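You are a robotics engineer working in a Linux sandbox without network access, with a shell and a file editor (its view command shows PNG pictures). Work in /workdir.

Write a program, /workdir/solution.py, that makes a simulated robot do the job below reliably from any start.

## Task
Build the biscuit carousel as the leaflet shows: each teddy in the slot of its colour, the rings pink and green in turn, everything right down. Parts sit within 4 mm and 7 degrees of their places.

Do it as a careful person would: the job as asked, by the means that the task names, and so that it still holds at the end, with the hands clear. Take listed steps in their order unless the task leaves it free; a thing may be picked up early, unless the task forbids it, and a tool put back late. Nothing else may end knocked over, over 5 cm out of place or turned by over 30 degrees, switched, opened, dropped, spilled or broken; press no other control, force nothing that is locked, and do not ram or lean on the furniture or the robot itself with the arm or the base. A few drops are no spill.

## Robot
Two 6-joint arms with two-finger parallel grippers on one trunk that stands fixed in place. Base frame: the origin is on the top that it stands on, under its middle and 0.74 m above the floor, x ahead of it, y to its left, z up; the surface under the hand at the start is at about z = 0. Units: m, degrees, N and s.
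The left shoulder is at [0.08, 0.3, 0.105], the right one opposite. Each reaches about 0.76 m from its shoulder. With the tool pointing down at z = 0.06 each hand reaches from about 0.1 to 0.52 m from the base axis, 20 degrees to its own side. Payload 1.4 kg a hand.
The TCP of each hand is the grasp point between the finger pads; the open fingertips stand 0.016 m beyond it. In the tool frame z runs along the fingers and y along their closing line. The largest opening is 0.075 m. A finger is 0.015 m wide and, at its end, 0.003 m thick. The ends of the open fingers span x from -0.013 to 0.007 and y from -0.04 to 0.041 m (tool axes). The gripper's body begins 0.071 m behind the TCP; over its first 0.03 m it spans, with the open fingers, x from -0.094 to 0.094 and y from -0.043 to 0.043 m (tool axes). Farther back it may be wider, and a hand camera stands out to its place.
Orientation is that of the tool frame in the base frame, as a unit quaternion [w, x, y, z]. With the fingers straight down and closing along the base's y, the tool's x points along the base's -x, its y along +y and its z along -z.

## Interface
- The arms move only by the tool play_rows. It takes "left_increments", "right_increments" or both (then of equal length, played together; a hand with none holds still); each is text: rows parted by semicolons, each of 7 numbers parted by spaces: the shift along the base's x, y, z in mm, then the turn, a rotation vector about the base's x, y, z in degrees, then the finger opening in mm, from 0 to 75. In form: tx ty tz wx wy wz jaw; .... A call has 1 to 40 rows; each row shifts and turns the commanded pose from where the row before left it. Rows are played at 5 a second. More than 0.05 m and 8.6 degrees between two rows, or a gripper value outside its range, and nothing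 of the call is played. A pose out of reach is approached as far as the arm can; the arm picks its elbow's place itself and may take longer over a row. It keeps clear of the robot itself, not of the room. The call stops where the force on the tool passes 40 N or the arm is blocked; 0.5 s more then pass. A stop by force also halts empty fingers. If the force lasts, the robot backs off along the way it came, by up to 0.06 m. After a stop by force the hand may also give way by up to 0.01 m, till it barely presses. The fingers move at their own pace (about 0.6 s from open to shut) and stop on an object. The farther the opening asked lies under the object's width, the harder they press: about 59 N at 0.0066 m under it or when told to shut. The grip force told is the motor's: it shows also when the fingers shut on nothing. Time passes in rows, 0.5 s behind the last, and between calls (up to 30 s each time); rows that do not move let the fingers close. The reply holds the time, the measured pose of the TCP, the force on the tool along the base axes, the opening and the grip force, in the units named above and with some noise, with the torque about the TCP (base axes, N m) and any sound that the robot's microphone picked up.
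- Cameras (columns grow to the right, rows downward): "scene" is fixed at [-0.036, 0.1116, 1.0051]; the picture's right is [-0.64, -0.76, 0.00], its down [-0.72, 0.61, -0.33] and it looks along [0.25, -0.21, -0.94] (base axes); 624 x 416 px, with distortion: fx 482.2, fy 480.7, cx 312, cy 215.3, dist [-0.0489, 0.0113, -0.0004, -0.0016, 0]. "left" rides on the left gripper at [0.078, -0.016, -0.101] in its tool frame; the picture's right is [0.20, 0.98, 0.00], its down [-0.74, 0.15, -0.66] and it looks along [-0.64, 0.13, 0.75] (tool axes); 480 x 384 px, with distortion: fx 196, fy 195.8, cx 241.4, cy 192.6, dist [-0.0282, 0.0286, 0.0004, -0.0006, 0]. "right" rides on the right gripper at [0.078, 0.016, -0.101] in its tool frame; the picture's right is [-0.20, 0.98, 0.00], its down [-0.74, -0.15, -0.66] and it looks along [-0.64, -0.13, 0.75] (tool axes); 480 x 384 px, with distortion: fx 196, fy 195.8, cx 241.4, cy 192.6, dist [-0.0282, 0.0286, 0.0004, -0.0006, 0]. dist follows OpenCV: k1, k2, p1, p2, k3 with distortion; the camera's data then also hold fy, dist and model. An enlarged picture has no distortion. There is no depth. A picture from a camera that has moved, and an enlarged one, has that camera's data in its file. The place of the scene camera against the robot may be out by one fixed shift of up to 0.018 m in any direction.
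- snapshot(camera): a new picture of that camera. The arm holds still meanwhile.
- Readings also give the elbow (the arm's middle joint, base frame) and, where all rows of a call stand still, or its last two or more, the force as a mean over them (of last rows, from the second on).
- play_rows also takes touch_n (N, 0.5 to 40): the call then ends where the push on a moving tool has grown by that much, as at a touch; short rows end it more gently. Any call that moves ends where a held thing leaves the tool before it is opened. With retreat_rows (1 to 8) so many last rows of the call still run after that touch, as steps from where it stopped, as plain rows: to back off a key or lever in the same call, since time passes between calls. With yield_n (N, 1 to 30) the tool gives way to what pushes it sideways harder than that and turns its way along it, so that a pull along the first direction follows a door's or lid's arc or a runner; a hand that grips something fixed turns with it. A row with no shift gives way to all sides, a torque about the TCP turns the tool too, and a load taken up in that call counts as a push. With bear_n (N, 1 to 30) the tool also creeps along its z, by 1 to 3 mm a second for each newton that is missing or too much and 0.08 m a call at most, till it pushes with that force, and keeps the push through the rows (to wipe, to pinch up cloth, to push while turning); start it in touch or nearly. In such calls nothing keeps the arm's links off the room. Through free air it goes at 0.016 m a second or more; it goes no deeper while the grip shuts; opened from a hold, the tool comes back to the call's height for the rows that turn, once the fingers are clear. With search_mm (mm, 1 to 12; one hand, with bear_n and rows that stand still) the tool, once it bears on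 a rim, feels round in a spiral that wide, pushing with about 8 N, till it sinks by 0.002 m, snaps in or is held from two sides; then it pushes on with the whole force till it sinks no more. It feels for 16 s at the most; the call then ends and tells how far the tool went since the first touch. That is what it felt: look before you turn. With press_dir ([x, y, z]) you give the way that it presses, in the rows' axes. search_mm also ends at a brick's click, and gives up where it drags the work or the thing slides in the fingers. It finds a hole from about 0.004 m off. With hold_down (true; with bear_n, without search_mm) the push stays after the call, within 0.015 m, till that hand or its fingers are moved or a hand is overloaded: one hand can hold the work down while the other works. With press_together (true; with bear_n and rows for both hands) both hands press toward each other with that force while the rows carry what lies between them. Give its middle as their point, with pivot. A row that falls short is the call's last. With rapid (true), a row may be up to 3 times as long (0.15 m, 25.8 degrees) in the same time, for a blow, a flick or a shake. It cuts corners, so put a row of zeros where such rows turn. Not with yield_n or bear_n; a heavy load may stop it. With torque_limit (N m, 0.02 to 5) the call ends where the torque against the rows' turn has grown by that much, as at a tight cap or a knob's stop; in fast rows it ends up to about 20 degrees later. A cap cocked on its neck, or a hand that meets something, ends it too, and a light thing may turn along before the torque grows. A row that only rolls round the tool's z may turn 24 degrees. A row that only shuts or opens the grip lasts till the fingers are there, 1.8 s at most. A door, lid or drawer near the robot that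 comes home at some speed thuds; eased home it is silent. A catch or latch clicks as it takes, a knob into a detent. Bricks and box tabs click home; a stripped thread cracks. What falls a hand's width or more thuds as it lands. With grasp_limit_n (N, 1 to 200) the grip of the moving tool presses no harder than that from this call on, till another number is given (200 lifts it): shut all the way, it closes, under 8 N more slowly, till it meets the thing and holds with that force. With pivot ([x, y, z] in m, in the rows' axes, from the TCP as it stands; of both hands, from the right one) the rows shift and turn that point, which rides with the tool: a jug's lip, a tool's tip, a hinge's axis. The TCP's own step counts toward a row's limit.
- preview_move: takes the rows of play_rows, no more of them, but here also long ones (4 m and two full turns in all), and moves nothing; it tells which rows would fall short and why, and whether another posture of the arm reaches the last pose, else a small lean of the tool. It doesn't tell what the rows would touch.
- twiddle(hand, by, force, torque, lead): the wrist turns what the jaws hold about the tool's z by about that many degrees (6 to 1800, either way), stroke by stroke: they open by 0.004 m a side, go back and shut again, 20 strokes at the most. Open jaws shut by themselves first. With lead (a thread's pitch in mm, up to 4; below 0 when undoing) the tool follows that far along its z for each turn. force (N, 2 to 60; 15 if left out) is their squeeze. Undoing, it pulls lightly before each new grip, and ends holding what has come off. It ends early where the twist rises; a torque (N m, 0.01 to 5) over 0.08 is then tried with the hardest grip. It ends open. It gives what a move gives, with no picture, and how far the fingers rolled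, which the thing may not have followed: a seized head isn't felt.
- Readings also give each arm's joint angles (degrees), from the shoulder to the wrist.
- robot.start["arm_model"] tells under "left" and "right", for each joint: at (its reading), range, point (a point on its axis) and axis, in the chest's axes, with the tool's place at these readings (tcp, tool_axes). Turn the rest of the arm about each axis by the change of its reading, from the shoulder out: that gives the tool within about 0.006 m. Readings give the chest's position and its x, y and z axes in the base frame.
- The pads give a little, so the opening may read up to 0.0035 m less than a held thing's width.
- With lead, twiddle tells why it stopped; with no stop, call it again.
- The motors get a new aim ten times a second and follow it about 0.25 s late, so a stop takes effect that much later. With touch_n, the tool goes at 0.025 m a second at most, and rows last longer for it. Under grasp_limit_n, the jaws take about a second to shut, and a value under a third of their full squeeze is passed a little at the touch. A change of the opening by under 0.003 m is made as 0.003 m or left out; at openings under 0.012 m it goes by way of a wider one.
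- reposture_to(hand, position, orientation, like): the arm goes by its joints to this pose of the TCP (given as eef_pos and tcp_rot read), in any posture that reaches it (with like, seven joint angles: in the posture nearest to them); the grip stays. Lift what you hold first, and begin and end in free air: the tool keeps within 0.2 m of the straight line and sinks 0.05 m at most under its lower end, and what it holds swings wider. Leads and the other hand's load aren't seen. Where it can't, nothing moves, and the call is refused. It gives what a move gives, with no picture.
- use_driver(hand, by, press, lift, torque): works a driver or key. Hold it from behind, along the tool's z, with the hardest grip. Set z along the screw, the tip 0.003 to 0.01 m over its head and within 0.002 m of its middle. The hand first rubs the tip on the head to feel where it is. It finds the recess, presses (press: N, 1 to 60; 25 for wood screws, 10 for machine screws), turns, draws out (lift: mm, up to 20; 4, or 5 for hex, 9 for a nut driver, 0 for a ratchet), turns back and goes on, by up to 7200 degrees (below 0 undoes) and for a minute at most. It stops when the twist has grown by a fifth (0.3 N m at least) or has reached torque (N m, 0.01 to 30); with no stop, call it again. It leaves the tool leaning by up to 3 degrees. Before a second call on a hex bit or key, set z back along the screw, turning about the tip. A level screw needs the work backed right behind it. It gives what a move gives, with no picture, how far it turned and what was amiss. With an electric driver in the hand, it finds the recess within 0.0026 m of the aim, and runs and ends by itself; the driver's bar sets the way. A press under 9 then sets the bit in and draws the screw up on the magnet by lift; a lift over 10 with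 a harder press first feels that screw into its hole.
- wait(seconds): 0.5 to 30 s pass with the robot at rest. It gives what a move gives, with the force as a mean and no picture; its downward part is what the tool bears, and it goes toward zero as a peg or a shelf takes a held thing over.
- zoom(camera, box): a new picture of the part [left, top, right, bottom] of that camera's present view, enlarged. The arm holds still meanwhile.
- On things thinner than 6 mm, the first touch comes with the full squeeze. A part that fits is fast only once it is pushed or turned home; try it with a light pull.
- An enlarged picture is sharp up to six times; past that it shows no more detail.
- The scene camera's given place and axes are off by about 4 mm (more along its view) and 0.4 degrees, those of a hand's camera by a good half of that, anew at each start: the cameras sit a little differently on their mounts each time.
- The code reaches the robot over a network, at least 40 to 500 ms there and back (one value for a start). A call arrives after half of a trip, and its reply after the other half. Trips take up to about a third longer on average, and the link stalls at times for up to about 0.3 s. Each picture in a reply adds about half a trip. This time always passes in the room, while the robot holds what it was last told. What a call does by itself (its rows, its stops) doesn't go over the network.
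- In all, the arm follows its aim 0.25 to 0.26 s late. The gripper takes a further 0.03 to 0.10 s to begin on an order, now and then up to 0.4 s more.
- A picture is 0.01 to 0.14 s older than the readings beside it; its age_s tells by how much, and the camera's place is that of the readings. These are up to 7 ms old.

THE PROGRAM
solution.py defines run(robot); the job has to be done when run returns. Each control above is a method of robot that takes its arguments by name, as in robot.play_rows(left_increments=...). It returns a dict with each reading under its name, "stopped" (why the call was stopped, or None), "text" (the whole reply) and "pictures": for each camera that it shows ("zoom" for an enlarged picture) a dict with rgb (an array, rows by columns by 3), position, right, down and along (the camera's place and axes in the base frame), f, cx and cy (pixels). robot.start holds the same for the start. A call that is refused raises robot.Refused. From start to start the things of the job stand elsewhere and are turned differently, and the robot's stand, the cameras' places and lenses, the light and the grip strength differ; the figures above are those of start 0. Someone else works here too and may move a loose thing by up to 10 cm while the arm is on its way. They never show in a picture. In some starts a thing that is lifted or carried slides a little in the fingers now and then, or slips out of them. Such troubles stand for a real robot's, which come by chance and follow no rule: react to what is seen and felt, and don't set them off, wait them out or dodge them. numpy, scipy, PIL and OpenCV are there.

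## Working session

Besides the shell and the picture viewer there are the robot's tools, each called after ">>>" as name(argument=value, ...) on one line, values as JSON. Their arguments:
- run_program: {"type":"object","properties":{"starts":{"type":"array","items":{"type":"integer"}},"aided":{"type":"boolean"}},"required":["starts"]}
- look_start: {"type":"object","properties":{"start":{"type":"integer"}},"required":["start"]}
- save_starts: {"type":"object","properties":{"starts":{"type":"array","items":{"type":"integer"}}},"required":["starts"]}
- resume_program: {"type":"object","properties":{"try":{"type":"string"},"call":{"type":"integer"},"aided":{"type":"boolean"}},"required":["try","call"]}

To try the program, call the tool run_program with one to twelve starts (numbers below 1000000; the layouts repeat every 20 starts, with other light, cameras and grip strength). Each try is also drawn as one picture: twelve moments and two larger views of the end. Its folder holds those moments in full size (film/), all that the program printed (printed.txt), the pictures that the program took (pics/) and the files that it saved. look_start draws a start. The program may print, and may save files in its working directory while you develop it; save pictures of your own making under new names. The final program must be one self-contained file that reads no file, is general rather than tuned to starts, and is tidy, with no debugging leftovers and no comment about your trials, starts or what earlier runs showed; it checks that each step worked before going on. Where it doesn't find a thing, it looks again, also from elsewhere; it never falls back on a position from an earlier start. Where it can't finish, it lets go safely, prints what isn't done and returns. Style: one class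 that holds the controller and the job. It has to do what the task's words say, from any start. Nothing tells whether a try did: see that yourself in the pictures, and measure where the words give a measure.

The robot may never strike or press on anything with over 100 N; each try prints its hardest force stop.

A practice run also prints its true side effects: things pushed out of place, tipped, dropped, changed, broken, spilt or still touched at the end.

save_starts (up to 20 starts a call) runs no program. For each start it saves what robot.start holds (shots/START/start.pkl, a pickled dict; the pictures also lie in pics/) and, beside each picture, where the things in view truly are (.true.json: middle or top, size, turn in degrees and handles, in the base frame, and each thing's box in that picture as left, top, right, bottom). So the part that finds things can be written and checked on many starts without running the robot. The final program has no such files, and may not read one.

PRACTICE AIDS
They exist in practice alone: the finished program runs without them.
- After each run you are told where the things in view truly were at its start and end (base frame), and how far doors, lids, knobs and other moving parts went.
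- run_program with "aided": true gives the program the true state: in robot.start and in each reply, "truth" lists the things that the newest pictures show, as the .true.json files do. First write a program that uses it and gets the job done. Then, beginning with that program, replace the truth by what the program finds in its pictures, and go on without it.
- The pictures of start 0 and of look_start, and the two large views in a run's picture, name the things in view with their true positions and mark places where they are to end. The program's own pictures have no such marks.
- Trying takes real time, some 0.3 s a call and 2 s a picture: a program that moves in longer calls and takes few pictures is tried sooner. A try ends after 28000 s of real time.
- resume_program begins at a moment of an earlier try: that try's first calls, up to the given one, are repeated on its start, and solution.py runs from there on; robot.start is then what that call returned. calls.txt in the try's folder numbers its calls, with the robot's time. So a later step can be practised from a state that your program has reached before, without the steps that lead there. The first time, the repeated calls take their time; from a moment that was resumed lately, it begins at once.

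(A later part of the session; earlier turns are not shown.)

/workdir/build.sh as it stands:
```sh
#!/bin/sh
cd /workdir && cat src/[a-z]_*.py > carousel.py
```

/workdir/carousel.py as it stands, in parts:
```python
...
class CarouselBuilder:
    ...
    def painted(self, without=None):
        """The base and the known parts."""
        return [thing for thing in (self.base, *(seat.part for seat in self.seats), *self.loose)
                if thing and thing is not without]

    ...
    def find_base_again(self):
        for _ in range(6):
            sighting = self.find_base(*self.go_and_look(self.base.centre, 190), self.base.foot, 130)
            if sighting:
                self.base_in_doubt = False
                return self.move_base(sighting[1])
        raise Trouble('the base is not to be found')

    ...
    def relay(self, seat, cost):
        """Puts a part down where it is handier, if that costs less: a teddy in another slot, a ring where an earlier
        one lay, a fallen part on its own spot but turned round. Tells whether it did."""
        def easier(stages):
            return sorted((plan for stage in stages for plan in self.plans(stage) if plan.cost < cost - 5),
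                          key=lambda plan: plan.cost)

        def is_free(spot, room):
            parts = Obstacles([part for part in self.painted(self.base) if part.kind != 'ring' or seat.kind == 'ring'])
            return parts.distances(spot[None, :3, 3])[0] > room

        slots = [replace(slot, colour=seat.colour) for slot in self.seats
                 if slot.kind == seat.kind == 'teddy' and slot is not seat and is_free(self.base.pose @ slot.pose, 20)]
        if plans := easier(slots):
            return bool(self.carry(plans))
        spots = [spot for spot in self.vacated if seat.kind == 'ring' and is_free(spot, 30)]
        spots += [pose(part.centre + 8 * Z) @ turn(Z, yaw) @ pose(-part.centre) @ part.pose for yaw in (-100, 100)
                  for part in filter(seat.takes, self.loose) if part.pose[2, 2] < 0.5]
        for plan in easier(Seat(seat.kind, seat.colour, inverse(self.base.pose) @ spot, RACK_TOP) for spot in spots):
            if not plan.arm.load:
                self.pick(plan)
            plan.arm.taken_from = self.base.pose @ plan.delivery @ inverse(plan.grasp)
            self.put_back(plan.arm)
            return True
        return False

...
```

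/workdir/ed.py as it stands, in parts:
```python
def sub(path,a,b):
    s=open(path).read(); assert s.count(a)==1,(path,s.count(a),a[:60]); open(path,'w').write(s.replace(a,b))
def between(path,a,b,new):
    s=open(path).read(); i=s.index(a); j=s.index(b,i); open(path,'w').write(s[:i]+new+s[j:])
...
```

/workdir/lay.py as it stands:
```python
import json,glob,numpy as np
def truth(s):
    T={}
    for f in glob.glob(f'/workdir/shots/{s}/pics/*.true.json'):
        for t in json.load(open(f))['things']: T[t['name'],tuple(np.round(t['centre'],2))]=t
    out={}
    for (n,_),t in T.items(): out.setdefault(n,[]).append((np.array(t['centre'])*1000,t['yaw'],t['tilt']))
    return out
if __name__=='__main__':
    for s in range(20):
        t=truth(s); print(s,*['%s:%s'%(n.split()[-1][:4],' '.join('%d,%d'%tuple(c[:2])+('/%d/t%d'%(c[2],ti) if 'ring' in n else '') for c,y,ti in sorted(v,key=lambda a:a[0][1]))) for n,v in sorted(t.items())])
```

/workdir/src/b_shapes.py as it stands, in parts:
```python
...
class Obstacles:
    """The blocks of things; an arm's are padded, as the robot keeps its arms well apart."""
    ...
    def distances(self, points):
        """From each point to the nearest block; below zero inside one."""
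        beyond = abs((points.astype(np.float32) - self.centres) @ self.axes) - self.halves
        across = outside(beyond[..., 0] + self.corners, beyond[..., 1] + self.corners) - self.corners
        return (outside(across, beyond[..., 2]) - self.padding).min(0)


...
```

```bash
cd /workdir; cat src/c_vision.py
```

```text
# ---------------------------------------------------------------- vision

def ramp(values, low, high):
    return np.clip((values - low) / (high - low), 0, 1)


class Camera:
    """A pinhole camera at a pose, and the robot's own bodies that may stand in its sight."""

    def __init__(self, frame, focal, middle, size, robot=()):
        self.pose, self.focal, self.middle, self.size = frame, focal, np.array(middle), np.array(size)
        self.robot = list(robot)

    def project(self, points):
        local = apply(inverse(self.pose), points)
        return local[..., :2] / np.maximum(local[..., 2:], 1) * self.focal + self.middle

    def shows(self, pixels, margin=3):
        return ((pixels > margin) & (pixels < self.size - 1 - margin)).all(-1)

    def scale(self, point):
        """Pixels per millimetre at a point."""
        return self.focal / max(apply(inverse(self.pose), point)[2], 1)

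    def first_hits(self, pixels, things):
        """The index of the nearest thing at each pixel (or -1), and its paint there."""
        rays = np.c_[(pixels - self.middle) / self.focal, np.ones(len(pixels))]
        nearest = np.full(len(rays), np.inf)
        owners, paints = np.full(len(rays), -1), np.zeros(len(rays), int)
        for index, thing in enumerate(things):
            frame = inverse(self.pose) @ thing.pose
            near = np.nonzero(length(np.cross(unit(rays), apply(frame, thing.shape.centre))) < thing.shape.radius)[0]
            if not len(near):
                continue
            corners = apply(frame, thing.shape.triangles)
            volumes = np.einsum('ij,ij->i', thing.shape.normals @ frame[:3, :3].T, corners[:, 0])
            faces = np.nonzero((volumes < 0) & (corners[..., 2].max(1) > 1))[0]
            flat = corners[faces, :, :2] / np.maximum(corners[faces, :, 2:], 0.01)
            low, high, u, v = flat.min(1), flat.max(1), rays[near, :1], rays[near, 1:2]
            ray, face = np.nonzero((u >= low[:, 0]) & (u <= high[:, 0]) & (v >= low[:, 1]) & (v <= high[:, 1]))
            ray, face = near[ray], faces[face]
            weights = np.einsum('ij,ikj->ik', rays[ray], np.cross(corners[face], np.roll(corners[face], -1, 1)))
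            inside = (weights <= 0).all(1)
            ray, face = ray[inside], face[inside]
            depths = volumes[face] / weights[inside].sum(1)
            np.minimum.at(nearest, ray, depths)
            won = depths == nearest[ray]
            owners[ray[won]], paints[ray[won]] = index, thing.shape.paints[face[won]]
        return owners, paints

    def edges(self, thing, others=(), count=260):
        """Visible points of a thing where a paint ends: their places on it, outward image normals and paints."""
        starts, ends, paints = thing.shape.borders(apply(inverse(thing.pose), self.pose[:3, 3]))
        runs = self.project(apply(thing.pose, ends)) - self.project(apply(thing.pose, starts))
        travelled = np.r_[0, np.cumsum(np.minimum(length(runs), self.size[0]))]
        spacing = max(travelled[-1] / count, 2.5)
        marks = np.arange(spacing / 2, travelled[-1], spacing)
        edge = np.searchsorted(travelled, marks) - 1
        share = (marks - travelled[edge]) / np.diff(travelled)[edge]
        points = starts[edge] + share[:, None] * (ends - starts)[edge]
        normals, paints = unit(runs[edge, ::-1] * (-1, 1)), paints[edge]
        pixels = self.project(apply(thing.pose, points))
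        scene = [thing] + [other for other in others if other is not thing]
        owners, shown = self.first_hits(np.r_[pixels - 0.8 * normals, pixels + 0.8 * normals], scene)
        inner, outer = shown.reshape(2, -1)
        keep = self.shows(pixels) & (owners[:len(pixels)] == 0) & (inner == paints) & (outer != paints)
        return points[keep], normals[keep], paints[keep]


class View(Camera):
    """An undistorted picture with its camera's pose, and how much each pixel looks like each paint."""

    def __init__(self, picture, frame, robot=()):
        super().__init__(frame, picture['f'], (picture['cx'], picture['cy']), picture['rgb'].shape[1::-1], robot)
        sharp, smooth = (cv2.GaussianBlur(picture['rgb'].astype(np.float32), (0, 0), sigma) for sigma in (0.7, 1.5))
        self.colours = smooth + (sharp - smooth) * ramp(smooth.max(2, keepdims=True), 30, 80)
        red, green, blue = np.log(self.colours + 6).transpose(2, 0, 1)
        warm, cool = red - green - 0.04, blue - green + 0.04
        lit, bright = ramp(self.colours.max(2), 8, 20), ramp(self.colours.max(2), 30, 55)
        layers = {
            'plain': 0 * lit,
            'pink': np.minimum(ramp(warm + 1.3 * cool, 0.05, 0.5), ramp(warm - cool, 0, 0.12)),
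            'green': np.minimum(ramp(-warm - 0.25 * cool, 0.04, 0.33), ramp(-warm, -0.08, 0.08)),
            'purple': np.minimum(ramp(cool, 0.03, 0.3), ramp(cool - warm, -0.15, 0.03)),
            'yellow': np.minimum(ramp(-cool, 0.15, 0.6), ramp(-cool - 2.6 * warm, -0.05, 0.25)),
            'white': (1 - ramp(np.hypot(warm - 0.03, cool + 0.03), 0.15, 0.42)) * (0.6 + 0.4 * bright),
            'red': np.minimum(ramp(warm + cool, 0.2, 0.9), ramp(warm - cool, 0.1, 0.3)),
            'pale': 5 * ramp(cv2.GaussianBlur(warm + cool, (0, 0), 1.3), -0.25, 0.2),
            'biscuit': np.minimum(ramp(-cool, 0.15, 0.55), ramp(warm, 0.03, 0.2)),
        }
        self.layers = [layers[name] * lit for name in PAINTS]
        self.soft_layers = [cv2.GaussianBlur(layer, (0, 0), 1.3) for layer in self.layers]

    def match(self, pixels, normals, paints, reach):
        """How far along each normal the picture's edge lies, and whether there is one."""
        taps = np.arange(-3, 3.1, 0.5)
        kernel = -taps * np.exp(-taps ** 2 / 2)
        kernel /= kernel[kernel > 0].sum()
        steps = np.arange(-2 * round(reach) - 6, 2 * round(reach) + 7) / 2
        probes = pixels[:, None] + steps[:, None] * normals[:, None]
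        drop = sliding_window_view(read_layers(self.layers, paints, probes), len(taps), 1) @ kernel
        colours = sample(self.colours, probes)
        change = length(sliding_window_view(colours, len(taps), 1) @ kernel)
        faint = np.clip(drop, -0.05, 0.3) + 1.3 * change / (length(colours[:, 6:-6]) + 30)
        drop = np.where(paints[:, None] == PALE, faint, drop)
        steps, rows = steps[6:-6], np.arange(len(pixels))
        best = np.argmax(np.minimum(drop, 0.7 + 0.1 * drop) * (1 - 0.4 * (steps / reach) ** 2), 1)
        peak = np.argmax(change * np.maximum(drop, 0) * (abs(steps - steps[best, None]) <= 2), 1)
        peak = np.clip(peak, 1, len(steps) - 2)
        before, at, after = (change[rows, peak + k] for k in (-1, 0, 1))
        vertex = np.clip((before - after) / np.minimum(2 * (before - 2 * at + after), -1e-6), -1, 1)
        return steps[peak] + vertex / 2, drop[rows, best] > 0.15

    def contrasts(self, thing, offsets, others=None):
        """For each shift of a thing, how well its paints end where its edges would be."""
        points, normals, paints = self.edges(thing, () if others is None else [*others, *self.robot], 70)
        if len(points) < 15:
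            return np.zeros(len(offsets))
        pixels = self.project(apply(thing.pose, points)[:, None] + offsets)
        across = max(2, 2.5 * KINDS[thing.kind].roughness * self.scale(thing.centre)) * normals[:, None]
        steps = (read_layers(self.soft_layers, paints, pixels - across)
                 - read_layers(self.soft_layers, paints, pixels + across))
        return np.clip(steps / (0.35 if thing.colour == 'pale' else 0.6), -0.5, 1).mean(0)

    def support(self, thing, others):
        """How well the picture bears a thing out: by the contrast at its edges. A pale thing has little of that, so
        it must also be even in colour, and stand on baking paper or, if it has fallen, outshine the ground."""
        contrast = self.contrasts(thing, np.zeros((1, 3)), others)[0]
        if thing.colour != 'pale' or contrast <= 0:
            return contrast
        spokes = apply(thing.pose, thing.shape.triangles[::3].mean(1)) - thing.centre
        pixels = self.project(thing.centre + np.r_[0.75 * spokes, 1.6 * spokes])
        owners = np.where(self.shows(pixels), self.first_hits(pixels, [thing, *others, *self.robot])[0], 1)
        inner, outer = pixels[None, :len(spokes)][:, owners[:len(spokes)] == 0], pixels[None, owners < 0]
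        if not inner.size or not outer.size:
            return contrast
        ground = (ramp(sample(self.colours, inner).mean() / sample(self.colours, outer).mean(), 0.4, 0.85) if thing.astray
                  else ramp(sample(self.layers[PAINTS.index('white')], outer).mean(), 0.35, 0.95))
        return min(3 * contrast, 1 - ramp(sample(self.layers[PALE], inner).std(), 0.15, 0.4), ground)

    def search(self, thing, rest, centre, radius, count, known=()):
        """The likeliest poses of a thing that lies like `rest` on a free spot within a radius of a centre."""
        pitch = np.clip(2.5 / self.scale(centre), 1.5, 4)
        steps = np.arange(-radius, radius, pitch)
        cells = np.stack(np.meshgrid(centre[0] + steps, centre[1] + steps, [0.0]), -1).reshape(-1, 3)
        cells = cells[self.shows(self.project(cells + apply(rest, thing.shape.centre)))]
        if not len(cells):
            return []
        paint, lying = PAINTS.index(thing.colour), rest[2, 2] < 0.99
        inset, enough = (0.2, 0.1) if lying else (0.6, 0.3)
        core = thing.shape.triangles[thing.shape.paints == paint].mean(1)
        core = apply(rest, core[np.linspace(0, len(core) - 1, 13).astype(int)]) * (inset, inset, 1)
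        pixels = self.project(core[:, None] + cells)
        shades, whites = (sample(self.soft_layers[each], pixels) for each in (paint, PAINTS.index('white')))
        cells = cells[(whites.min(0) > 0.5) & (shades.std(0) < 0.25) if paint == PALE else shades.mean(0) > enough]
        cells = cells[self.first_hits(self.project(cells + apply(rest, thing.shape.centre)), known)[0] < 0]
        period = 360 if lying else max(KINDS[thing.kind].symmetry, 1)
        stride = 6 if lying and thing.shape.radius > 50 else 12 if lying or thing.shape.radius > 70 else 30
        hopes = []
        for tile in np.unique(cells // 50, axis=0):
            group = cells[(cells // 50 == tile).all(1)]
            for yaw in range(0, period, 360 if thing.kind == 'base' else stride):
                thing.pose = pose(group.mean(0)) @ turn(Z, yaw) @ rest
                scores = self.contrasts(thing, group - group.mean(0))
                hopes += [(scores[k], yaw, group[k]) for k in np.argsort(-scores)[:40] if scores[k] > 0.13]
        hopes.sort(key=lambda hope: -hope[0])
        around = np.stack(np.meshgrid(*[np.arange(-2, 3) * pitch] * 2, [0.0]), -1).reshape(-1, 3)
        poses = []
        while hopes and len(poses) < count:
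            _, _, cell = hopes[0]
            hopes = [hope for hope in hopes if length(hope[2] - cell) > 12]
            tries = []
            for yaw in range(0, period, stride // 2):
                thing.pose = pose(cell) @ turn(Z, yaw) @ rest
                scores = self.contrasts(thing, around)
                tries.append((scores.max(), pose(around[scores.argmax()]) @ thing.pose))
            poses.append(max(tries, key=first)[1])
        return poses


def sample(image, pixels):
    pieces = [cv2.remap(image, piece, None, cv2.INTER_LINEAR, borderMode=cv2.BORDER_REPLICATE)
              for piece in np.array_split(pixels.astype(np.float32), pixels.shape[1] // 30000 + 1, 1)]
    return np.concatenate(pieces, 1)


def read_layers(layers, paints, pixels):
    """Each row of pixels read in the layer of its own paint."""
    values = np.zeros(pixels.shape[:2], np.float32)
    for paint in np.unique(paints):
        values[paints == paint] = sample(layers[paint], pixels[paints == paint])
    return values


@dataclass
class Freedom:
    """A thing or view that a fit may move: about the axes of a frame, by so many standard deviations."""
    mover: object
    frame: np.ndarray
    spread: np.ndarray


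@dataclass
class Fit:
    agreed: dict = field(default_factory=dict)
    expected: dict = field(default_factory=dict)
    information: np.ndarray = None

    def share(self, thing):
        return self.agreed[thing] / max(self.expected[thing], 20)


def fit(views, things, freedoms, others=(), reaches=(5, 2.5, 1.2, 0.8)):
    """Moves the free things and views until the things' edges lie on those in the pictures."""
    origins = [free.mover.pose for free in freedoms]
    prior = np.concatenate([free.spread for free in freedoms]) ** -2.0
    state, result = np.zeros(len(prior)), Fit()
    for reach in reaches:
        groups = []
        for view, thing in product(views, things):
            points, normals, paints = view.edges(thing, [*things, *others, *view.robot])
            scale = view.scale(thing.centre)
            if len(points):
                pixels = view.project(apply(thing.pose, points))
                offsets, found = view.match(pixels, normals, paints, np.clip(reach * scale, 2, 30))
                groups.append((view, thing, points, normals, np.sum(pixels * normals, 1) + offsets, found, scale))
        for narrowing in (1, 0.7, 0.5, 0.35):
            system, pull = np.diag(prior), -prior * state
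            result.agreed, result.expected = dict.fromkeys(things, 0), dict.fromkeys(things, 0)
            for view, thing, points, normals, targets, found, scale in groups:
                world = apply(thing.pose, points)
                errors = targets - np.sum(view.project(world) * normals, 1)
                slopes = edge_slopes(view, thing, world, normals, freedoms)
                noise = np.hypot(0.4, KINDS[thing.kind].roughness * scale)
                weights = found / (1 + (errors / max(reach * scale * narrowing, 1.5 * noise)) ** 2) ** 2
                weights *= min(1, 40 / len(points)) / noise ** 2
                system += slopes.T @ (slopes * weights[:, None])
                pull += slopes.T @ (weights * errors)
                result.agreed[thing] += int(np.sum(found & (abs(errors) < 2.5 * noise)))
                result.expected[thing] += len(points)
            state = state + np.linalg.solve(system, pull)
            for free, origin, twist in zip(freedoms, origins, state.reshape(-1, 6)):
                free.mover.pose = free.frame @ from_twist(twist) @ inverse(free.frame) @ origin
            result.information = system
    return result


def slid(views, part, pad, widest, others):
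    """Where pictures show a held part best, if it may have shifted and turned between the pads."""
    steps = np.arange(-16.5, 17, 1.5)
    offsets = np.array([(x, 0, z) for x in steps for z in steps]) @ pad[:3, :3].T
    tries = []
    for pitch in np.arange(-(widest // 6), widest // 6 + 1) * 6:
        probe = Thing(part.kind, part.colour, pad @ turn(Y, pitch) @ inverse(pad) @ part.pose)
        scores = sum(view.contrasts(probe, offsets, others) for view in views) - 0.004 * (length(offsets) + abs(pitch))
        tries.append((scores.max(), pose(offsets[scores.argmax()]) @ probe.pose))
    return max(tries, key=first)[1]


def screwed(views, pole, guess, others, held=False):
    """A pole's pose screwed along its own stripes, which all look alike, until its free end is where they end.
    Only a stretch that is in clear sight, and has nothing red behind it, can outvote the guess."""
    end, way = (-0.5, -1) if held else (POLE_LENGTH - 1.5, 1)
    rises = np.arange(-20, 20.1, 0.5)
    axis = apply(pole.pose, (end + rises)[:, None] * Z)
    rod = fixture(pole.pose, drum(8, -25, POLE_LENGTH + 25))
    offsets = np.r_[-7, np.linspace(-3.6, 3.6, 9), 7][:, None]
    votes = -0.33 * abs(rises - apply(inverse(pole.pose), guess[:3, 3])[2])
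    for view in views:
        pixels = view.project(axis[:, None] + offsets * unit(np.cross(pole.pose[:3, 2], axis[0] - view.pose[:3, 3])))
        red = sample(view.layers[PAINTS.index('red')], pixels)
        telling = np.maximum(red[:, 0], red[:, -1]) < 0.25
        for line in pixels.transpose(1, 0, 2)[::5]:
            telling &= view.shows(line) & (view.first_hits(line, [rod, *others, *view.robot])[0] == 0)
        votes += way * np.cumsum(np.minimum(red[:, 1:-1].max(1) - 0.35, 0.35) * telling)
    rise = rises[votes.argmax()]
    return pole.pose @ shift(z=rise) @ turn(Z, rise * 180 / STRIPE_PITCH)


def edge_slopes(view, thing, points, normals, freedoms):
    """Pixels that each edge point moves along its normal per unit of each freedom."""
    local = apply(inverse(view.pose), points)
    depth = local[:, 2:]
    push = np.c_[normals, -np.sum(normals * local[:, :2] / depth, 1)] * view.focal / depth @ view.pose[:3, :3].T
    columns = []
    for free in freedoms:
        sign = (free.mover is thing) - (free.mover is view)
        along = sign * push @ free.frame[:3, :3]
        columns += [along, np.cross(apply(inverse(free.frame), points), along)]
    return np.hstack(columns)
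```

```bash
cd /workdir; cat harness.py; cat sim.py; cat bench.py; cat wp.py; cat ed.py
```

```text
"""dev harness: logs robot calls and views"""
import sys, pickle, time, traceback, glob, numpy as np, cv2
import carousel as C, dv
from carousel import *
from dv import show
class Logged:
    def __init__(s,robot): s.r=robot; s.start=robot.start; s.Refused=robot.Refused; s.log=[]; s.t=0; s.n=0; s.truth=None; s.last={}
    def __getattr__(s,name):
        f=getattr(s.r,name)
        def g(**kw):
            r=f(**kw); s.n+=1; s.t=r.get('time_s',s.t); s.truth=r.get('truth',s.truth)
            if name!='zoom': s.last=r
            if r.get('stopped'): print('   STOPPED',r['stopped'])
            for line in r['text'].split('\n'):
                if 'sound' in line.lower() or 'heard' in line.lower(): print('   SOUND',line[:200])
            for k in r:
                if 'reach' in k and name=='play_rows': print('   SHORT',k,r[k])
            s.log.append(dict(name=name,kw=kw,r={k:v for k,v in r.items() if k!='pictures'})); return r
        return g
def brief(ts): return [(t.kind,t.colour,t.pose.copy()) for t in ts if t.kind not in('fixture','arm')]
class Dev(C.CarouselBuilder):
    def __init__(s,robot,resume=None):
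        if resume:
            st=pickle.load(open(glob.glob('/workdir/runs/%s*/state_%d.pkl'%resume)[0],'rb')); start=st.pop('start0'); s.__dict__.update(st); s.robot=Logged(robot); s.robot.n=resume[1]; s.robot.start=start
            for t in s.things():
                if t.kind!='fixture': t.shape=shape_of(t.kind,t.colour)
            s.__dict__.setdefault('vacated',[]); s.__dict__.setdefault('stand',[fixture(shift(), drum(58, 0, 1000)), *(fixture(pose(a.foot), drum(55, 0, 145)) for a in s.arms)])
            for a in s.arms: a.__dict__.setdefault('failed_at',[]); a.__dict__.setdefault('grasp_limit',200); a.__dict__.setdefault('grip',None); a.__dict__.setdefault('taken_from',None)
            for a,b in zip(s.seats,[x for y in leaflet_steps() for x in y]): a.pose,a.depth=b.pose,b.depth
        else: super().__init__(Logged(robot))
        s.views=[]; s.moves=[]; s.t0=time.time(); s.tag=''
        fit0=C.fit
        def fit(views,things,freedoms,others=(),*a,**k):
            r=fit0(views,things,freedoms,others,*a,**k); s.lastfit=(views,things,others,r); s.fits=getattr(s,'fits',[])[-3:]+[r]; return r
        C.fit=fit
    def say(s,*a): print('[%d t%.0f]'%(s.robot.n,s.robot.t),*a,flush=True)
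    def checkpoint(s):
        st={k:v for k,v in s.__dict__.items() if k not in('robot','views','moves','lastfit','fits')}; st['start0']=s.robot.start
        pickle.dump(st,open('state_%d.pkl'%s.robot.n,'wb')); s.say('checkpoint')
    def play(s,arm,path,in_touch=False):
        q0=arm.joints; l0=arm.solve(arm.command)-q0
        try: super().play(arm,path,in_touch)
        finally: s.moves.append(dict(n=s.robot.n,arm=arm.name,q0=q0,l0=l0,path=np.array(path),q=arm.joints,touch=in_touch))
    def glide(s,arm,goal,speed=8,in_touch=False):
        a=arm.tool; super().glide(arm,goal,speed,in_touch)
        if arm.load and speed<8: print('     %s%s miss'%('T' if in_touch else 'g',(goal[:3,3]-a[:3,3]).round(1)),(apply(arm.tool,arm.load_pose[:3,3])-apply(goal,arm.load_pose[:3,3])).round(1),'Fz',s.robot.last[arm.name+'_force'][2],'sq',arm.squeeze)
    def look(s,arm,centre,radius):
        view=super().look(arm,centre,radius)
        view.rec=dict(n=s.robot.n,arm=arm.name,tag=s.tag,pose=view.pose,f=view.focal,c=view.middle,rgb=cv2.imencode('.png',view.rgb)[1],joints=arm.joints,slack=arm.slack,centre=centre,radius=radius,
            errors=arm.errors,tools=[(a.tool,a.width) for a in s.arms],things=brief(s.things()),racks=[(r.pose,r.shape.blocks[0]) for r in s.racks],truth=s.robot.truth)
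        s.views.append(view.rec); return view
    def true(s,thing):
        T=[t for t in s.robot.truth or [] if thing.kind in t['name']]
        if not T: return ''
        t=min(T,key=lambda t:length(np.array(t['centre'])*1000-thing.centre)); return 'TRUE %s yaw %s tilt %s'%(np.array(t['centre'])*1000,t['yaw'],t['tilt'])
    def locate(s,part,view,aside=()):
        was=part.pose; s.best=0
        try: super().locate(part,view,aside)
        finally:
            s.say(' locate v%d'%(len(s.views)-1),part.kind,'like %.2f'%s.best,part.centre.round(1),'moved',show(inverse(was)@part.pose),s.true(part)); view.rec['fitted']=(view.pose,brief([part]))
    def settle_part(s,*a):
        r=super().settle_part(*a); s.best=max(getattr(s,'best',0),r); a[0].likes=getattr(a[0],'likes',[])+[round(r,2)]
        if len(a[0].likes)==2: s.checked=getattr(s,'checked',[])+[a[0]]; a[1].rec['fitted']=(a[1].pose,brief([a[0]]))
        return r
    def err(s,p):
        import lay
        T=[np.array(t['centre'])*1000 for v in s.views[-1:]+s.views[:40] for t in v['truth'] or [] if p.kind in t['name']]
        return min([length(t-p.centre) for t in T]+[999])
    def take_stock(s,arm,view,*a):
        n=len(s.loose); k=len(s.views)-1; s.checked=[]; super().take_stock(arm,view,*a); view.rec['fitted']=(view.pose,brief(s.loose[n:]))
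        s.say('stock v%d'%k,*['%s%s %s %s e%.0f;'%('' if p in s.loose else 'NO ',p.kind,' '.join(map(str,p.likes)),p.foot[:2].round(),s.err(p)) for p in s.checked])
    def calibrate(s):
        super().calibrate(); s.say('CAL',show(s.base.pose),s.true(s.base),*['\n   %s %s'%(np.degrees(a.errors[:6]).round(1),a.errors[16:19].round()) for a in s.arms])
    def move_base(s,f):
        s.say('MOVEBASE',show(inverse(s.base.pose)@f),s.true(s.base)); super().move_base(f)
    def sight(s,seat,part,arm):
        was=part.pose; r=None; s.fits=[]; s.lastfit=None; k=len(s.views); held=part is arm.load
        try: r=super().sight(seat,part,arm); return r
        finally:
          if s.lastfit:
            views,things,others,res=s.lastfit; F=arm.tool@PAD if part is arm.load else pose(part.centre)
            for v in views: v.rec['fitted']=(v.pose,brief(things))
            s.views[k].update(held=held,was=was,seat=s.seats.index(seat) if seat in s.seats else -1,count=len(s.views)-k)
            s.say(' sight v%d'%(len(s.views)-2),part.kind,*['%.2f/%d %.2f/%d;'%(q.share(things[0]),q.expected[things[0]],q.share(things[1]),q.expected[things[1]]) for q in s.fits],'part',show(inverse(F)@part.pose@inverse(was)@F),'base',r and show(inverse(s.base.pose)@r[0]),s.true(part))
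    def grip(s,arm,*a):
        n=s.robot.n; super().grip(arm,*a); s.say(' held width %.1f force %s steps %d'%(arm.width,arm.squeeze,s.robot.n-n))
    def watching_posts(s,p):
        r=super().watching_posts(p); s.say('PLAN',p.seat,p.arm.name,'cost %.0f tilt %.0f width %d short %d posts %d'%(p.cost,angle(p.grasp[:3,2],-Z),p.grip.width,p.short,len(r))); s.tag=str(p.seat); return r
    def aim(s,p):
        g=super().aim(p); s.say('   above',(apply(p.arm.tool,p.arm.load_pose[:3,3])-apply(g,p.arm.load_pose[:3,3])).round(1)); return g
    def complete(s,seat):
        s.checkpoint(); super().complete(seat)
    def survey(s,seat):
        n=s.robot.n; super().survey(seat)
        if s.robot.n>n+10: s.checkpoint()
    def recover(s):
        s.say('RECOVER',[(a.name,str(a.load),a.squeeze,round(a.width,1)) for a in s.arms]); super().recover()
    def inspect(s,*a):
        ap=C.apart
        def apart(a,b):
            r=ap(a,b)
            if sys._getframe(1).f_code.co_name=='inspect': s.say(' INSPECT',np.round(r,1))
            return r
        C.apart=apart
        try: return super().inspect(*a)
        finally: C.apart=ap
    def save(s): pickle.dump(dict(start=s.robot.start,log=s.robot.log,views=s.views,moves=s.moves,errors=[a.errors for a in s.arms]),open('log.pkl','wb'))
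_init=C.View.__init__
def init(self,picture,*a,**k): _init(self,picture,*a,**k); self.rgb=picture['rgb']
C.View.__init__=init
def main(robot,f,resume=None,cls=Dev):
    import sys,contextlib
    with open('dev.txt','w') as out, contextlib.redirect_stdout(out):
        d=cls(robot,resume)
        try: f(d)
        except Exception: print(traceback.format_exc()[-1500:])
        finally: d.say('real %.0f s'%(time.time()-d.t0)); d.save()
    print('placed',sum(bool(s.part) for s in d.seats),'retries',open('dev.txt').read().count('Trying again'),'real %.0f'%(time.time()-d.t0))
"""kinematic dry run of planning and routes, no vision"""
import sys,pickle,time,traceback
from dv import *
from carousel import *
import lay
class Dry(CarouselBuilder):
    rows=0
    def play(s,arm,path,in_touch=False):
        s.rows+=len(path)+3
        for q in path: assert room_to_turn(q)>-1,('limit',np.degrees(q))
        arm.read(arm.tool_at(path[-1]))
    def set_fingers(s,arm,o,l=200): arm.opening=o; arm.width=o or s.p.grip.width; arm.squeeze=10; s.rows+=6
    def look(s,*a): s.rows+=3
    def locate(s,*a): pass
    def sight(s,seat,part,arm): s.rows+=6; return s.base.pose,1
    def pick(s,p): s.p=p; super().pick(p)
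    def take_post(s,w,p): s.post=super().take_post(w,p); return s.post
    def put_back(s,arm): s.relays+='R'; super().put_back(arm)
    relays=''
    def park(s,arm): s.parks+=1; return super().park(arm)
def make(n,cls=Dry):
    start=pickle.load(open(f'shots/{n}/start.pkl','rb')); d=cls(type('R',(),dict(start=start))); t=lay.truth(n); rng=np.random.default_rng(n)
    c,yaw,_=t['carousel base'][0]; d.base=Thing('base','white',shift(*c[:2])@turn(Z,yaw+90)); P=[]
    srt=lambda k:sorted(t[k],key=lambda a:a[0][1])
    for (c,yaw,_),col in zip(srt('carousel teddy'),rng.permutation(SLOT_COLOURS)): P.append(Thing('teddy',str(col),shift(*c[:2],10)@turn(Z,yaw)))
    for c,yaw,_ in srt('striped sugar pole'): P.append(Thing('pole','red',shift(*c[:2],8)))
    c=srt('striped sugar pole')[0][0]; P.append(Thing('heart','pink',shift(c[0],c[1]-52,10)@turn(Z,90)))
    c,yaw,_=srt('meringue')[-1]; F=shift(*c[:2],4)@turn(Z,yaw+90)
    P+=[Thing('meringue','pale',F@shift(y=-50*k)) for k in range(4)]+[Thing('roof','pink',F@shift(125,-75))]
    R=[c for c,_,_ in t['ring biscuit']]
    while len(R)<5:
        c=np.array([rng.uniform(130,300),d.base.foot[1]+rng.uniform(150,400),8])
        if min(length(c-r) for r in R)>70 and length(c[:2]-(60,300))>130: R.append(c)
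    for c,col in zip(R,rng.permutation(['pink']*3+['green']*2)): P.append(Thing('ring',str(col),shift(*c[:2],c[2]-8)))
    d.loose=P; d.racks=[r for p in P for r in d.rack_under(p)]; d.parks=0; d.rise(); d.surveyed=True
    return d
def azt(T): z=T[:3,2]; return '%d/%d'%(heading(-T[:3,0]+z*(1,1,0)),angle(z,-Z))
if __name__=='__main__':
  for n in eval(sys.argv[1]):
    d=make(n); out=[]; t0=time.time()
    for step in d.steps:
        for seat in d.ordered(step):
            try:
                d.fill(seat); p=d.p; out.append('%s%s:%.0f(%d%s)%s'%(seat.kind[0],p.arm.name[0].upper(),p.cost,angle(p.grasp[:3,2],-Z),'+%d'%p.short if p.short else '','!' if d.post is None else ''))
            except (Trouble,AssertionError) as e:
                out.append('[%s %s]'%(seat,e))
                for a in d.arms: a.load=None; a.read(a.tool_at(a.joints_for(d.tucked(a,0))))
                if not seat.part:
                    part=[p for p in d.loose if (p.kind,p.colour)==(seat.kind,seat.colour)][0]; d.loose.remove(part); seat.part=part; part.pose=d.base.pose@seat.pose
    print(n,*out,d.relays,'| sim %.0fs cpu %.0fs parks %d'%(d.rows/5,time.time()-t0,d.parks),flush=True)
"""replays logged sight() calls"""
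import sys,numpy as np,dv,carousel as C
from carousel import *
def builder(L,k):
    r=L['views'][k]; d=CarouselBuilder(type('R',(),dict(start=L['start']))); T=[Thing(*t) for t in r['things']]
    d.base=T[0]; d.loose=T[1:]; d.racks=[fixture(p,tuple(b)) for p,b in r['racks']]; d.surveyed=True
    for a,(tool,w) in zip(d.arms,r['tools']):
        e=next((v['errors'] for v in L['views'][k:k+4] if v['arm']==a.name),None)
        if e is not None: a.errors=e
        a.joints,a.width=a.joints_for(tool),w
    return d
def cases(L):
    V=L['views']; k=0
    while k<len(V)-1:
        if len(V[k].get('fitted',(0,[]))[1])==2 and V[k]['tag']:
            n=k
            while n<len(V) and len(V[n].get('fitted',(0,[]))[1])==2 and V[n]['n']-V[k]['n']==n-k and n-k<V[k].get('count',2): n+=1
            yield k,n; k=n
        else: k+=1
def truth(r,t):
    T=[x for x in r['truth'] or [] if t.kind in x['name']]
    return min(T,key=lambda x:length(np.array(x['centre'])*1000-t.centre)) if T else None
def replay(L,k,n,keep=None):
    r=L['views'][k]; d=builder(L,k); arm=d.arms[r['arm']=='right']; (pk,pc,pp),(ak,_,ap)=r['fitted'][1]
    last=[e for e in L['log'][:r['n']-(L['views'][0]['n']-1 if False else 0)] if e['name']=='play_rows']
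    held=r.get('held',None)
    if held is None: held=last[-1]['r'][arm.name+'_grasp_force']>1
    if 'was' in r and not held: d.loose.append(Thing(pk,pc,r['was']))
    part=min((t for t in d.loose if (t.kind,t.colour)==(pk,pc)),key=lambda t:length(t.foot-r.get('was',pp)[:3,3]))
    seat=min((s for s in d.seats if s.takes(part)),key=lambda s:length((apply(d.base.pose,s.pose[:3,3])-pp[:3,3])*(1,1,0.01)))
    if seat.on: seat.on.part=next(t for t in d.loose if t.kind=='roof')
    if held: arm.load,arm.load_pose=part,inverse(arm.tool)@part.pose
    else: d.loose.remove(part)
    todo=[(L['views'][i],dv.mkview(L,i)) for i in range(k,n)]; used=[]
    def look(a,c,rad):
        q,v=min((x for x in todo if x[0]['arm']==a.name),key=lambda x:abs(x[0]['radius']-rad)); used.append(v); return v
    d.look=look; was=part.pose
    try: frame,share=d.sight(seat,part,arm)
    except Trouble as e: return k,str(part),held,str(e)
    if keep is not None: keep.update(d=d,views=used,part=part,frame=frame,arm=arm,seat=seat)
    tp,tb=truth(r,part),truth(r,d.base); F=arm.tool@PAD
    err=tp and tb and (part.centre-apply(frame,d.base.shape.centre)-(np.array(tp['centre'])-tb['centre'])*1000).round(1)
    return k,str(part),'H' if held else '-','%.2f'%share,'err',err,'tilt %.1f'%angle(part.pose[:3,2],frame[:3,2]),tp and tp['tilt'],'moved',dv.show(inverse(F)@part.pose@inverse(was)@F)
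if __name__=='__main__':
    for run in sys.argv[1:]:
        L=dv.load(run); print(run)
        for k,n in cases(L): print(*replay(L,k,n))
import pickle,glob,numpy as np,dv,bench,re
from carousel import *
rows=[];lat=[]
for path in sorted(glob.glob('runs/042*/log.pkl')+glob.glob('runs/035*/log.pkl')):
    L=pickle.load(open(path,'rb'))
    for k,n in bench.cases(L):
        if n-k<2: continue
        r=L['views'][k+1]; c=r['centre']; d=apply(r['fitted'][0]@inverse(r['pose']),c)-c
        rows.append((*np.degrees(r['joints']),length(d),int(path.split('start')[1].split('/')[0])))
    T=open(path[:-7]+'dev.txt').read().split('\n')
    for i,l in enumerate(T):
        m=re.search(r'above \[(.*?)\]',l)
        if m:
            v=np.array(m[1].split(),float)
            if v[2]<5: lat.append((T[i-1].split()[4],length(v[:2]),v[2]))
R=np.array(rows)
for j,name,bins in ((1,'shoulder',(-80,-40,-30,-20,-10,0,20,90)),(0,'|swing|',(0,30,60,80,100,140))):
    v=abs(R[:,j]) if j==0 else R[:,j]
    for a,b in zip(bins,bins[1:]):
        s=R[(v>=a)&(v<b),6]
        if len(s): print(name,a,b,len(s),np.percentile(s,(50,90,100)).round(1))
for s in np.unique(R[:,7]): print(int(s),np.percentile(R[R[:,7]==s,6],(50,95)).round(1),end='; ')
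print()
for k in set(l[0] for l in lat):
    v=np.array([l[1:] for l in lat if l[0]==k]); print(k,len(v),np.percentile(v[:,0],(50,90,98,100)).round(1),np.percentile(v[:,1],(0,50,90,100)).round(1))
def sub(path,a,b):
    s=open(path).read(); assert s.count(a)==1,(path,s.count(a),a[:60]); open(path,'w').write(s.replace(a,b))
def between(path,a,b,new):
    s=open(path).read(); i=s.index(a); j=s.index(b,i); open(path,'w').write(s[:i]+new+s[j:])
A,B,V,D,J=['src/'+n+'.py' for n in('a_geometry','b_shapes','c_vision','d_arm','e_job')]
```

```bash
cd /workdir; cat > /tmp/e1.py <<'EOF'
from ed import *
between(J,"        def is_free(spot, room):","        slots = [replace(slot","""        def is_free(spot, room):
            return Obstacles(self.painted(self.base)).distances(spot[None, :3, 3])[0] > room

""")
sub(J,"        for _ in range(6):\n            try:\n                if self.base_in_doubt","        for _ in range(8):\n            try:\n                if self.base_in_doubt")
EOF
python3 /tmp/e1.py 2>&1 || PYTHONPATH=. python3 /tmp/e1.py; ./build.sh; export OMP_NUM_THREADS=1 OPENBLAS_NUM_THREADS=1; (timeout 500 python3 sim.py '[3,9]' > o1.txt 2>&1 &) ; timeout 500 python3 sim.py '[16,19]' | head -c 3000; sleep 5; cat o1.txt | head -c 3000; cat dv.py
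```

```text
16 rL:15(45+8) rL:11(34) rL:10(24) rL:11(24) rL:11(24) tL:14(24) tL:12(11) tL:14(24) tL:13(24) pL:6(34) pL:7(34) pL:6(34) pL:6(34) rR:7(24) mR:15(24) mL:15(45) mL:16(45) mR:15(24) hL:11(45) R | sim 849s cpu 78s parks 4
19 rR:14(45+8) rR:10(34) rR:8(24) rR:10(24) rR:10(24) tR:15(24) tR:12(24) tR:12(45) tL:14(45) pR:8(34) pR:8(34) pR:8(45) pR:9(45) rR:7(24) mR:14(24) mR:13(24) mR:13(24) mR:13(24) hR:13(34)  | sim 830s cpu 48s parks 8
3 rR:13(45+8) rR:9(34) rL:11(24) rL:13(24) [pink ring there is no clear way for the right arm] tL:14(45) tR:12(35) tL:13(45) tL:12(45) pL:8(34) pL:7(34) pL:8(34) pL:7(34) rR:7(24) mR:15(24) mR:15(24) mR:14(24) mR:16(24) hL:10(45)  | sim 786s cpu 65s parks 4
9 rR:14(45+8) rL:12(34) rR:10(24) rL:13(45) rR:11(24) tR:13(24) tR:12(24) tL:14(58) tL:12(45) pR:8(34) pL:7(34) pL:9(45) pL:7(34) rR:7(24) mR:14(24) mR:14(24) mR:15(11) mR:15(24) hL:11(45)  | sim 909s cpu 59s parks 9
"""dev drawing helpers for carousel views"""
import numpy as np, cv2, pickle
import carousel as C
from mont import montage
np.set_printoptions(precision=2,suppress=True,linewidth=170)
def picpose(p):
    R=np.c_[p['right'],p['down'],p['along']]; u,_,v=np.linalg.svd(R); return C.pose(np.array(p['position'])*1000,u@v)
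def overlay(view,things,others=(),up=1,crop=None,gamma=0.7,match=True):
    im=(255*(np.clip(view.colours,0,255)/255.)**gamma).astype(np.uint8)
    im=cv2.resize(im,None,fx=up,fy=up,interpolation=cv2.INTER_CUBIC)
    for t in things:
        P,n,pa=view.edges(t,[*things,*others,*view.robot])
        if not len(P): continue
        uv=view.project(C.apply(t.pose,P)); sc=view.scale(t.centre); off,found=view.match(uv,n,pa,max(2,0.8*sc)); noise=np.hypot(0.4,0.2*sc)
        for u,o,f in zip(uv,off,found):
            col=(0,255,255) if (f and abs(o)<2.5*noise) or not match else (255,0,0)
            q=(u+0.5)*up-0.5; cv2.circle(im,(int(q[0]*16),int(q[1]*16)),14,col,-1,cv2.LINE_AA,4)
    if crop is not None:
        c=((view.project(crop[0])+0.5)*up).astype(int); r=crop[1]
        im=cv2.copyMakeBorder(im,r,r,r,r,cv2.BORDER_CONSTANT); c=np.clip(c,0,view.size*up).astype(int); im=im[c[1]:c[1]+2*r,c[0]:c[0]+2*r]
    return im
def show(T): v=C.to_twist(T); return np.r_[v[:3],np.degrees(v[3:])].round(1)
def load(run):
    import glob
    return pickle.load(open(glob.glob(f'/workdir/runs/{run}*/log.pkl')[0],'rb'))
def mkview(L,k,robot=True):
    v=L['views'][k]; rgb=cv2.imdecode(v['rgb'],1)
    view=C.View(dict(rgb=rgb,f=v['f'],cx=v['c'][0],cy=v['c'][1]),v['pose']); view.rgb=rgb
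    if robot:
        for name,(tool,w) in zip(('left','right'),v['tools']): view.robot+=C.Arm(name,L['start']).bodies(tool,w)
    return view
def raw(L,ks,cols=4,scale=1,name='m'):
    ks=[k for k in ks if k<len(L['views'])]
    montage([cv2.imdecode(L['views'][k]['rgb'],1) for k in ks],cols,name,['%d n%d %s %s'%(k,L['views'][k]['n'],L['views'][k]['arm'][0],L['views'][k]['tag']) for k in ks],scale)
def fitted(run,ks,cols=3,up=1,name='m',dots=True):
    L=load(run) if isinstance(run,str) else run; ims=[]; ks=[k for k in ks if k<len(L['views'])]
    for k in ks:
        r=L['views'][k]; v=mkview(L,k); P,T=r.get('fitted',(v.pose,[])); v.pose=P; T=[C.Thing(*t) for t in T]
        others=[o for o in (C.Thing(*t) for t in r['things']) if not any(o.kind==t.kind and C.length(o.centre-t.centre)<15 for t in T)]
        ims.append(overlay(v,T if dots else [],others,up=up)[::-1,::-1])
    montage(ims,cols,name,['%d n%d %s'%(k,L['views'][k]['n'],L['views'][k]['arm'][0]) for k in ks])
```

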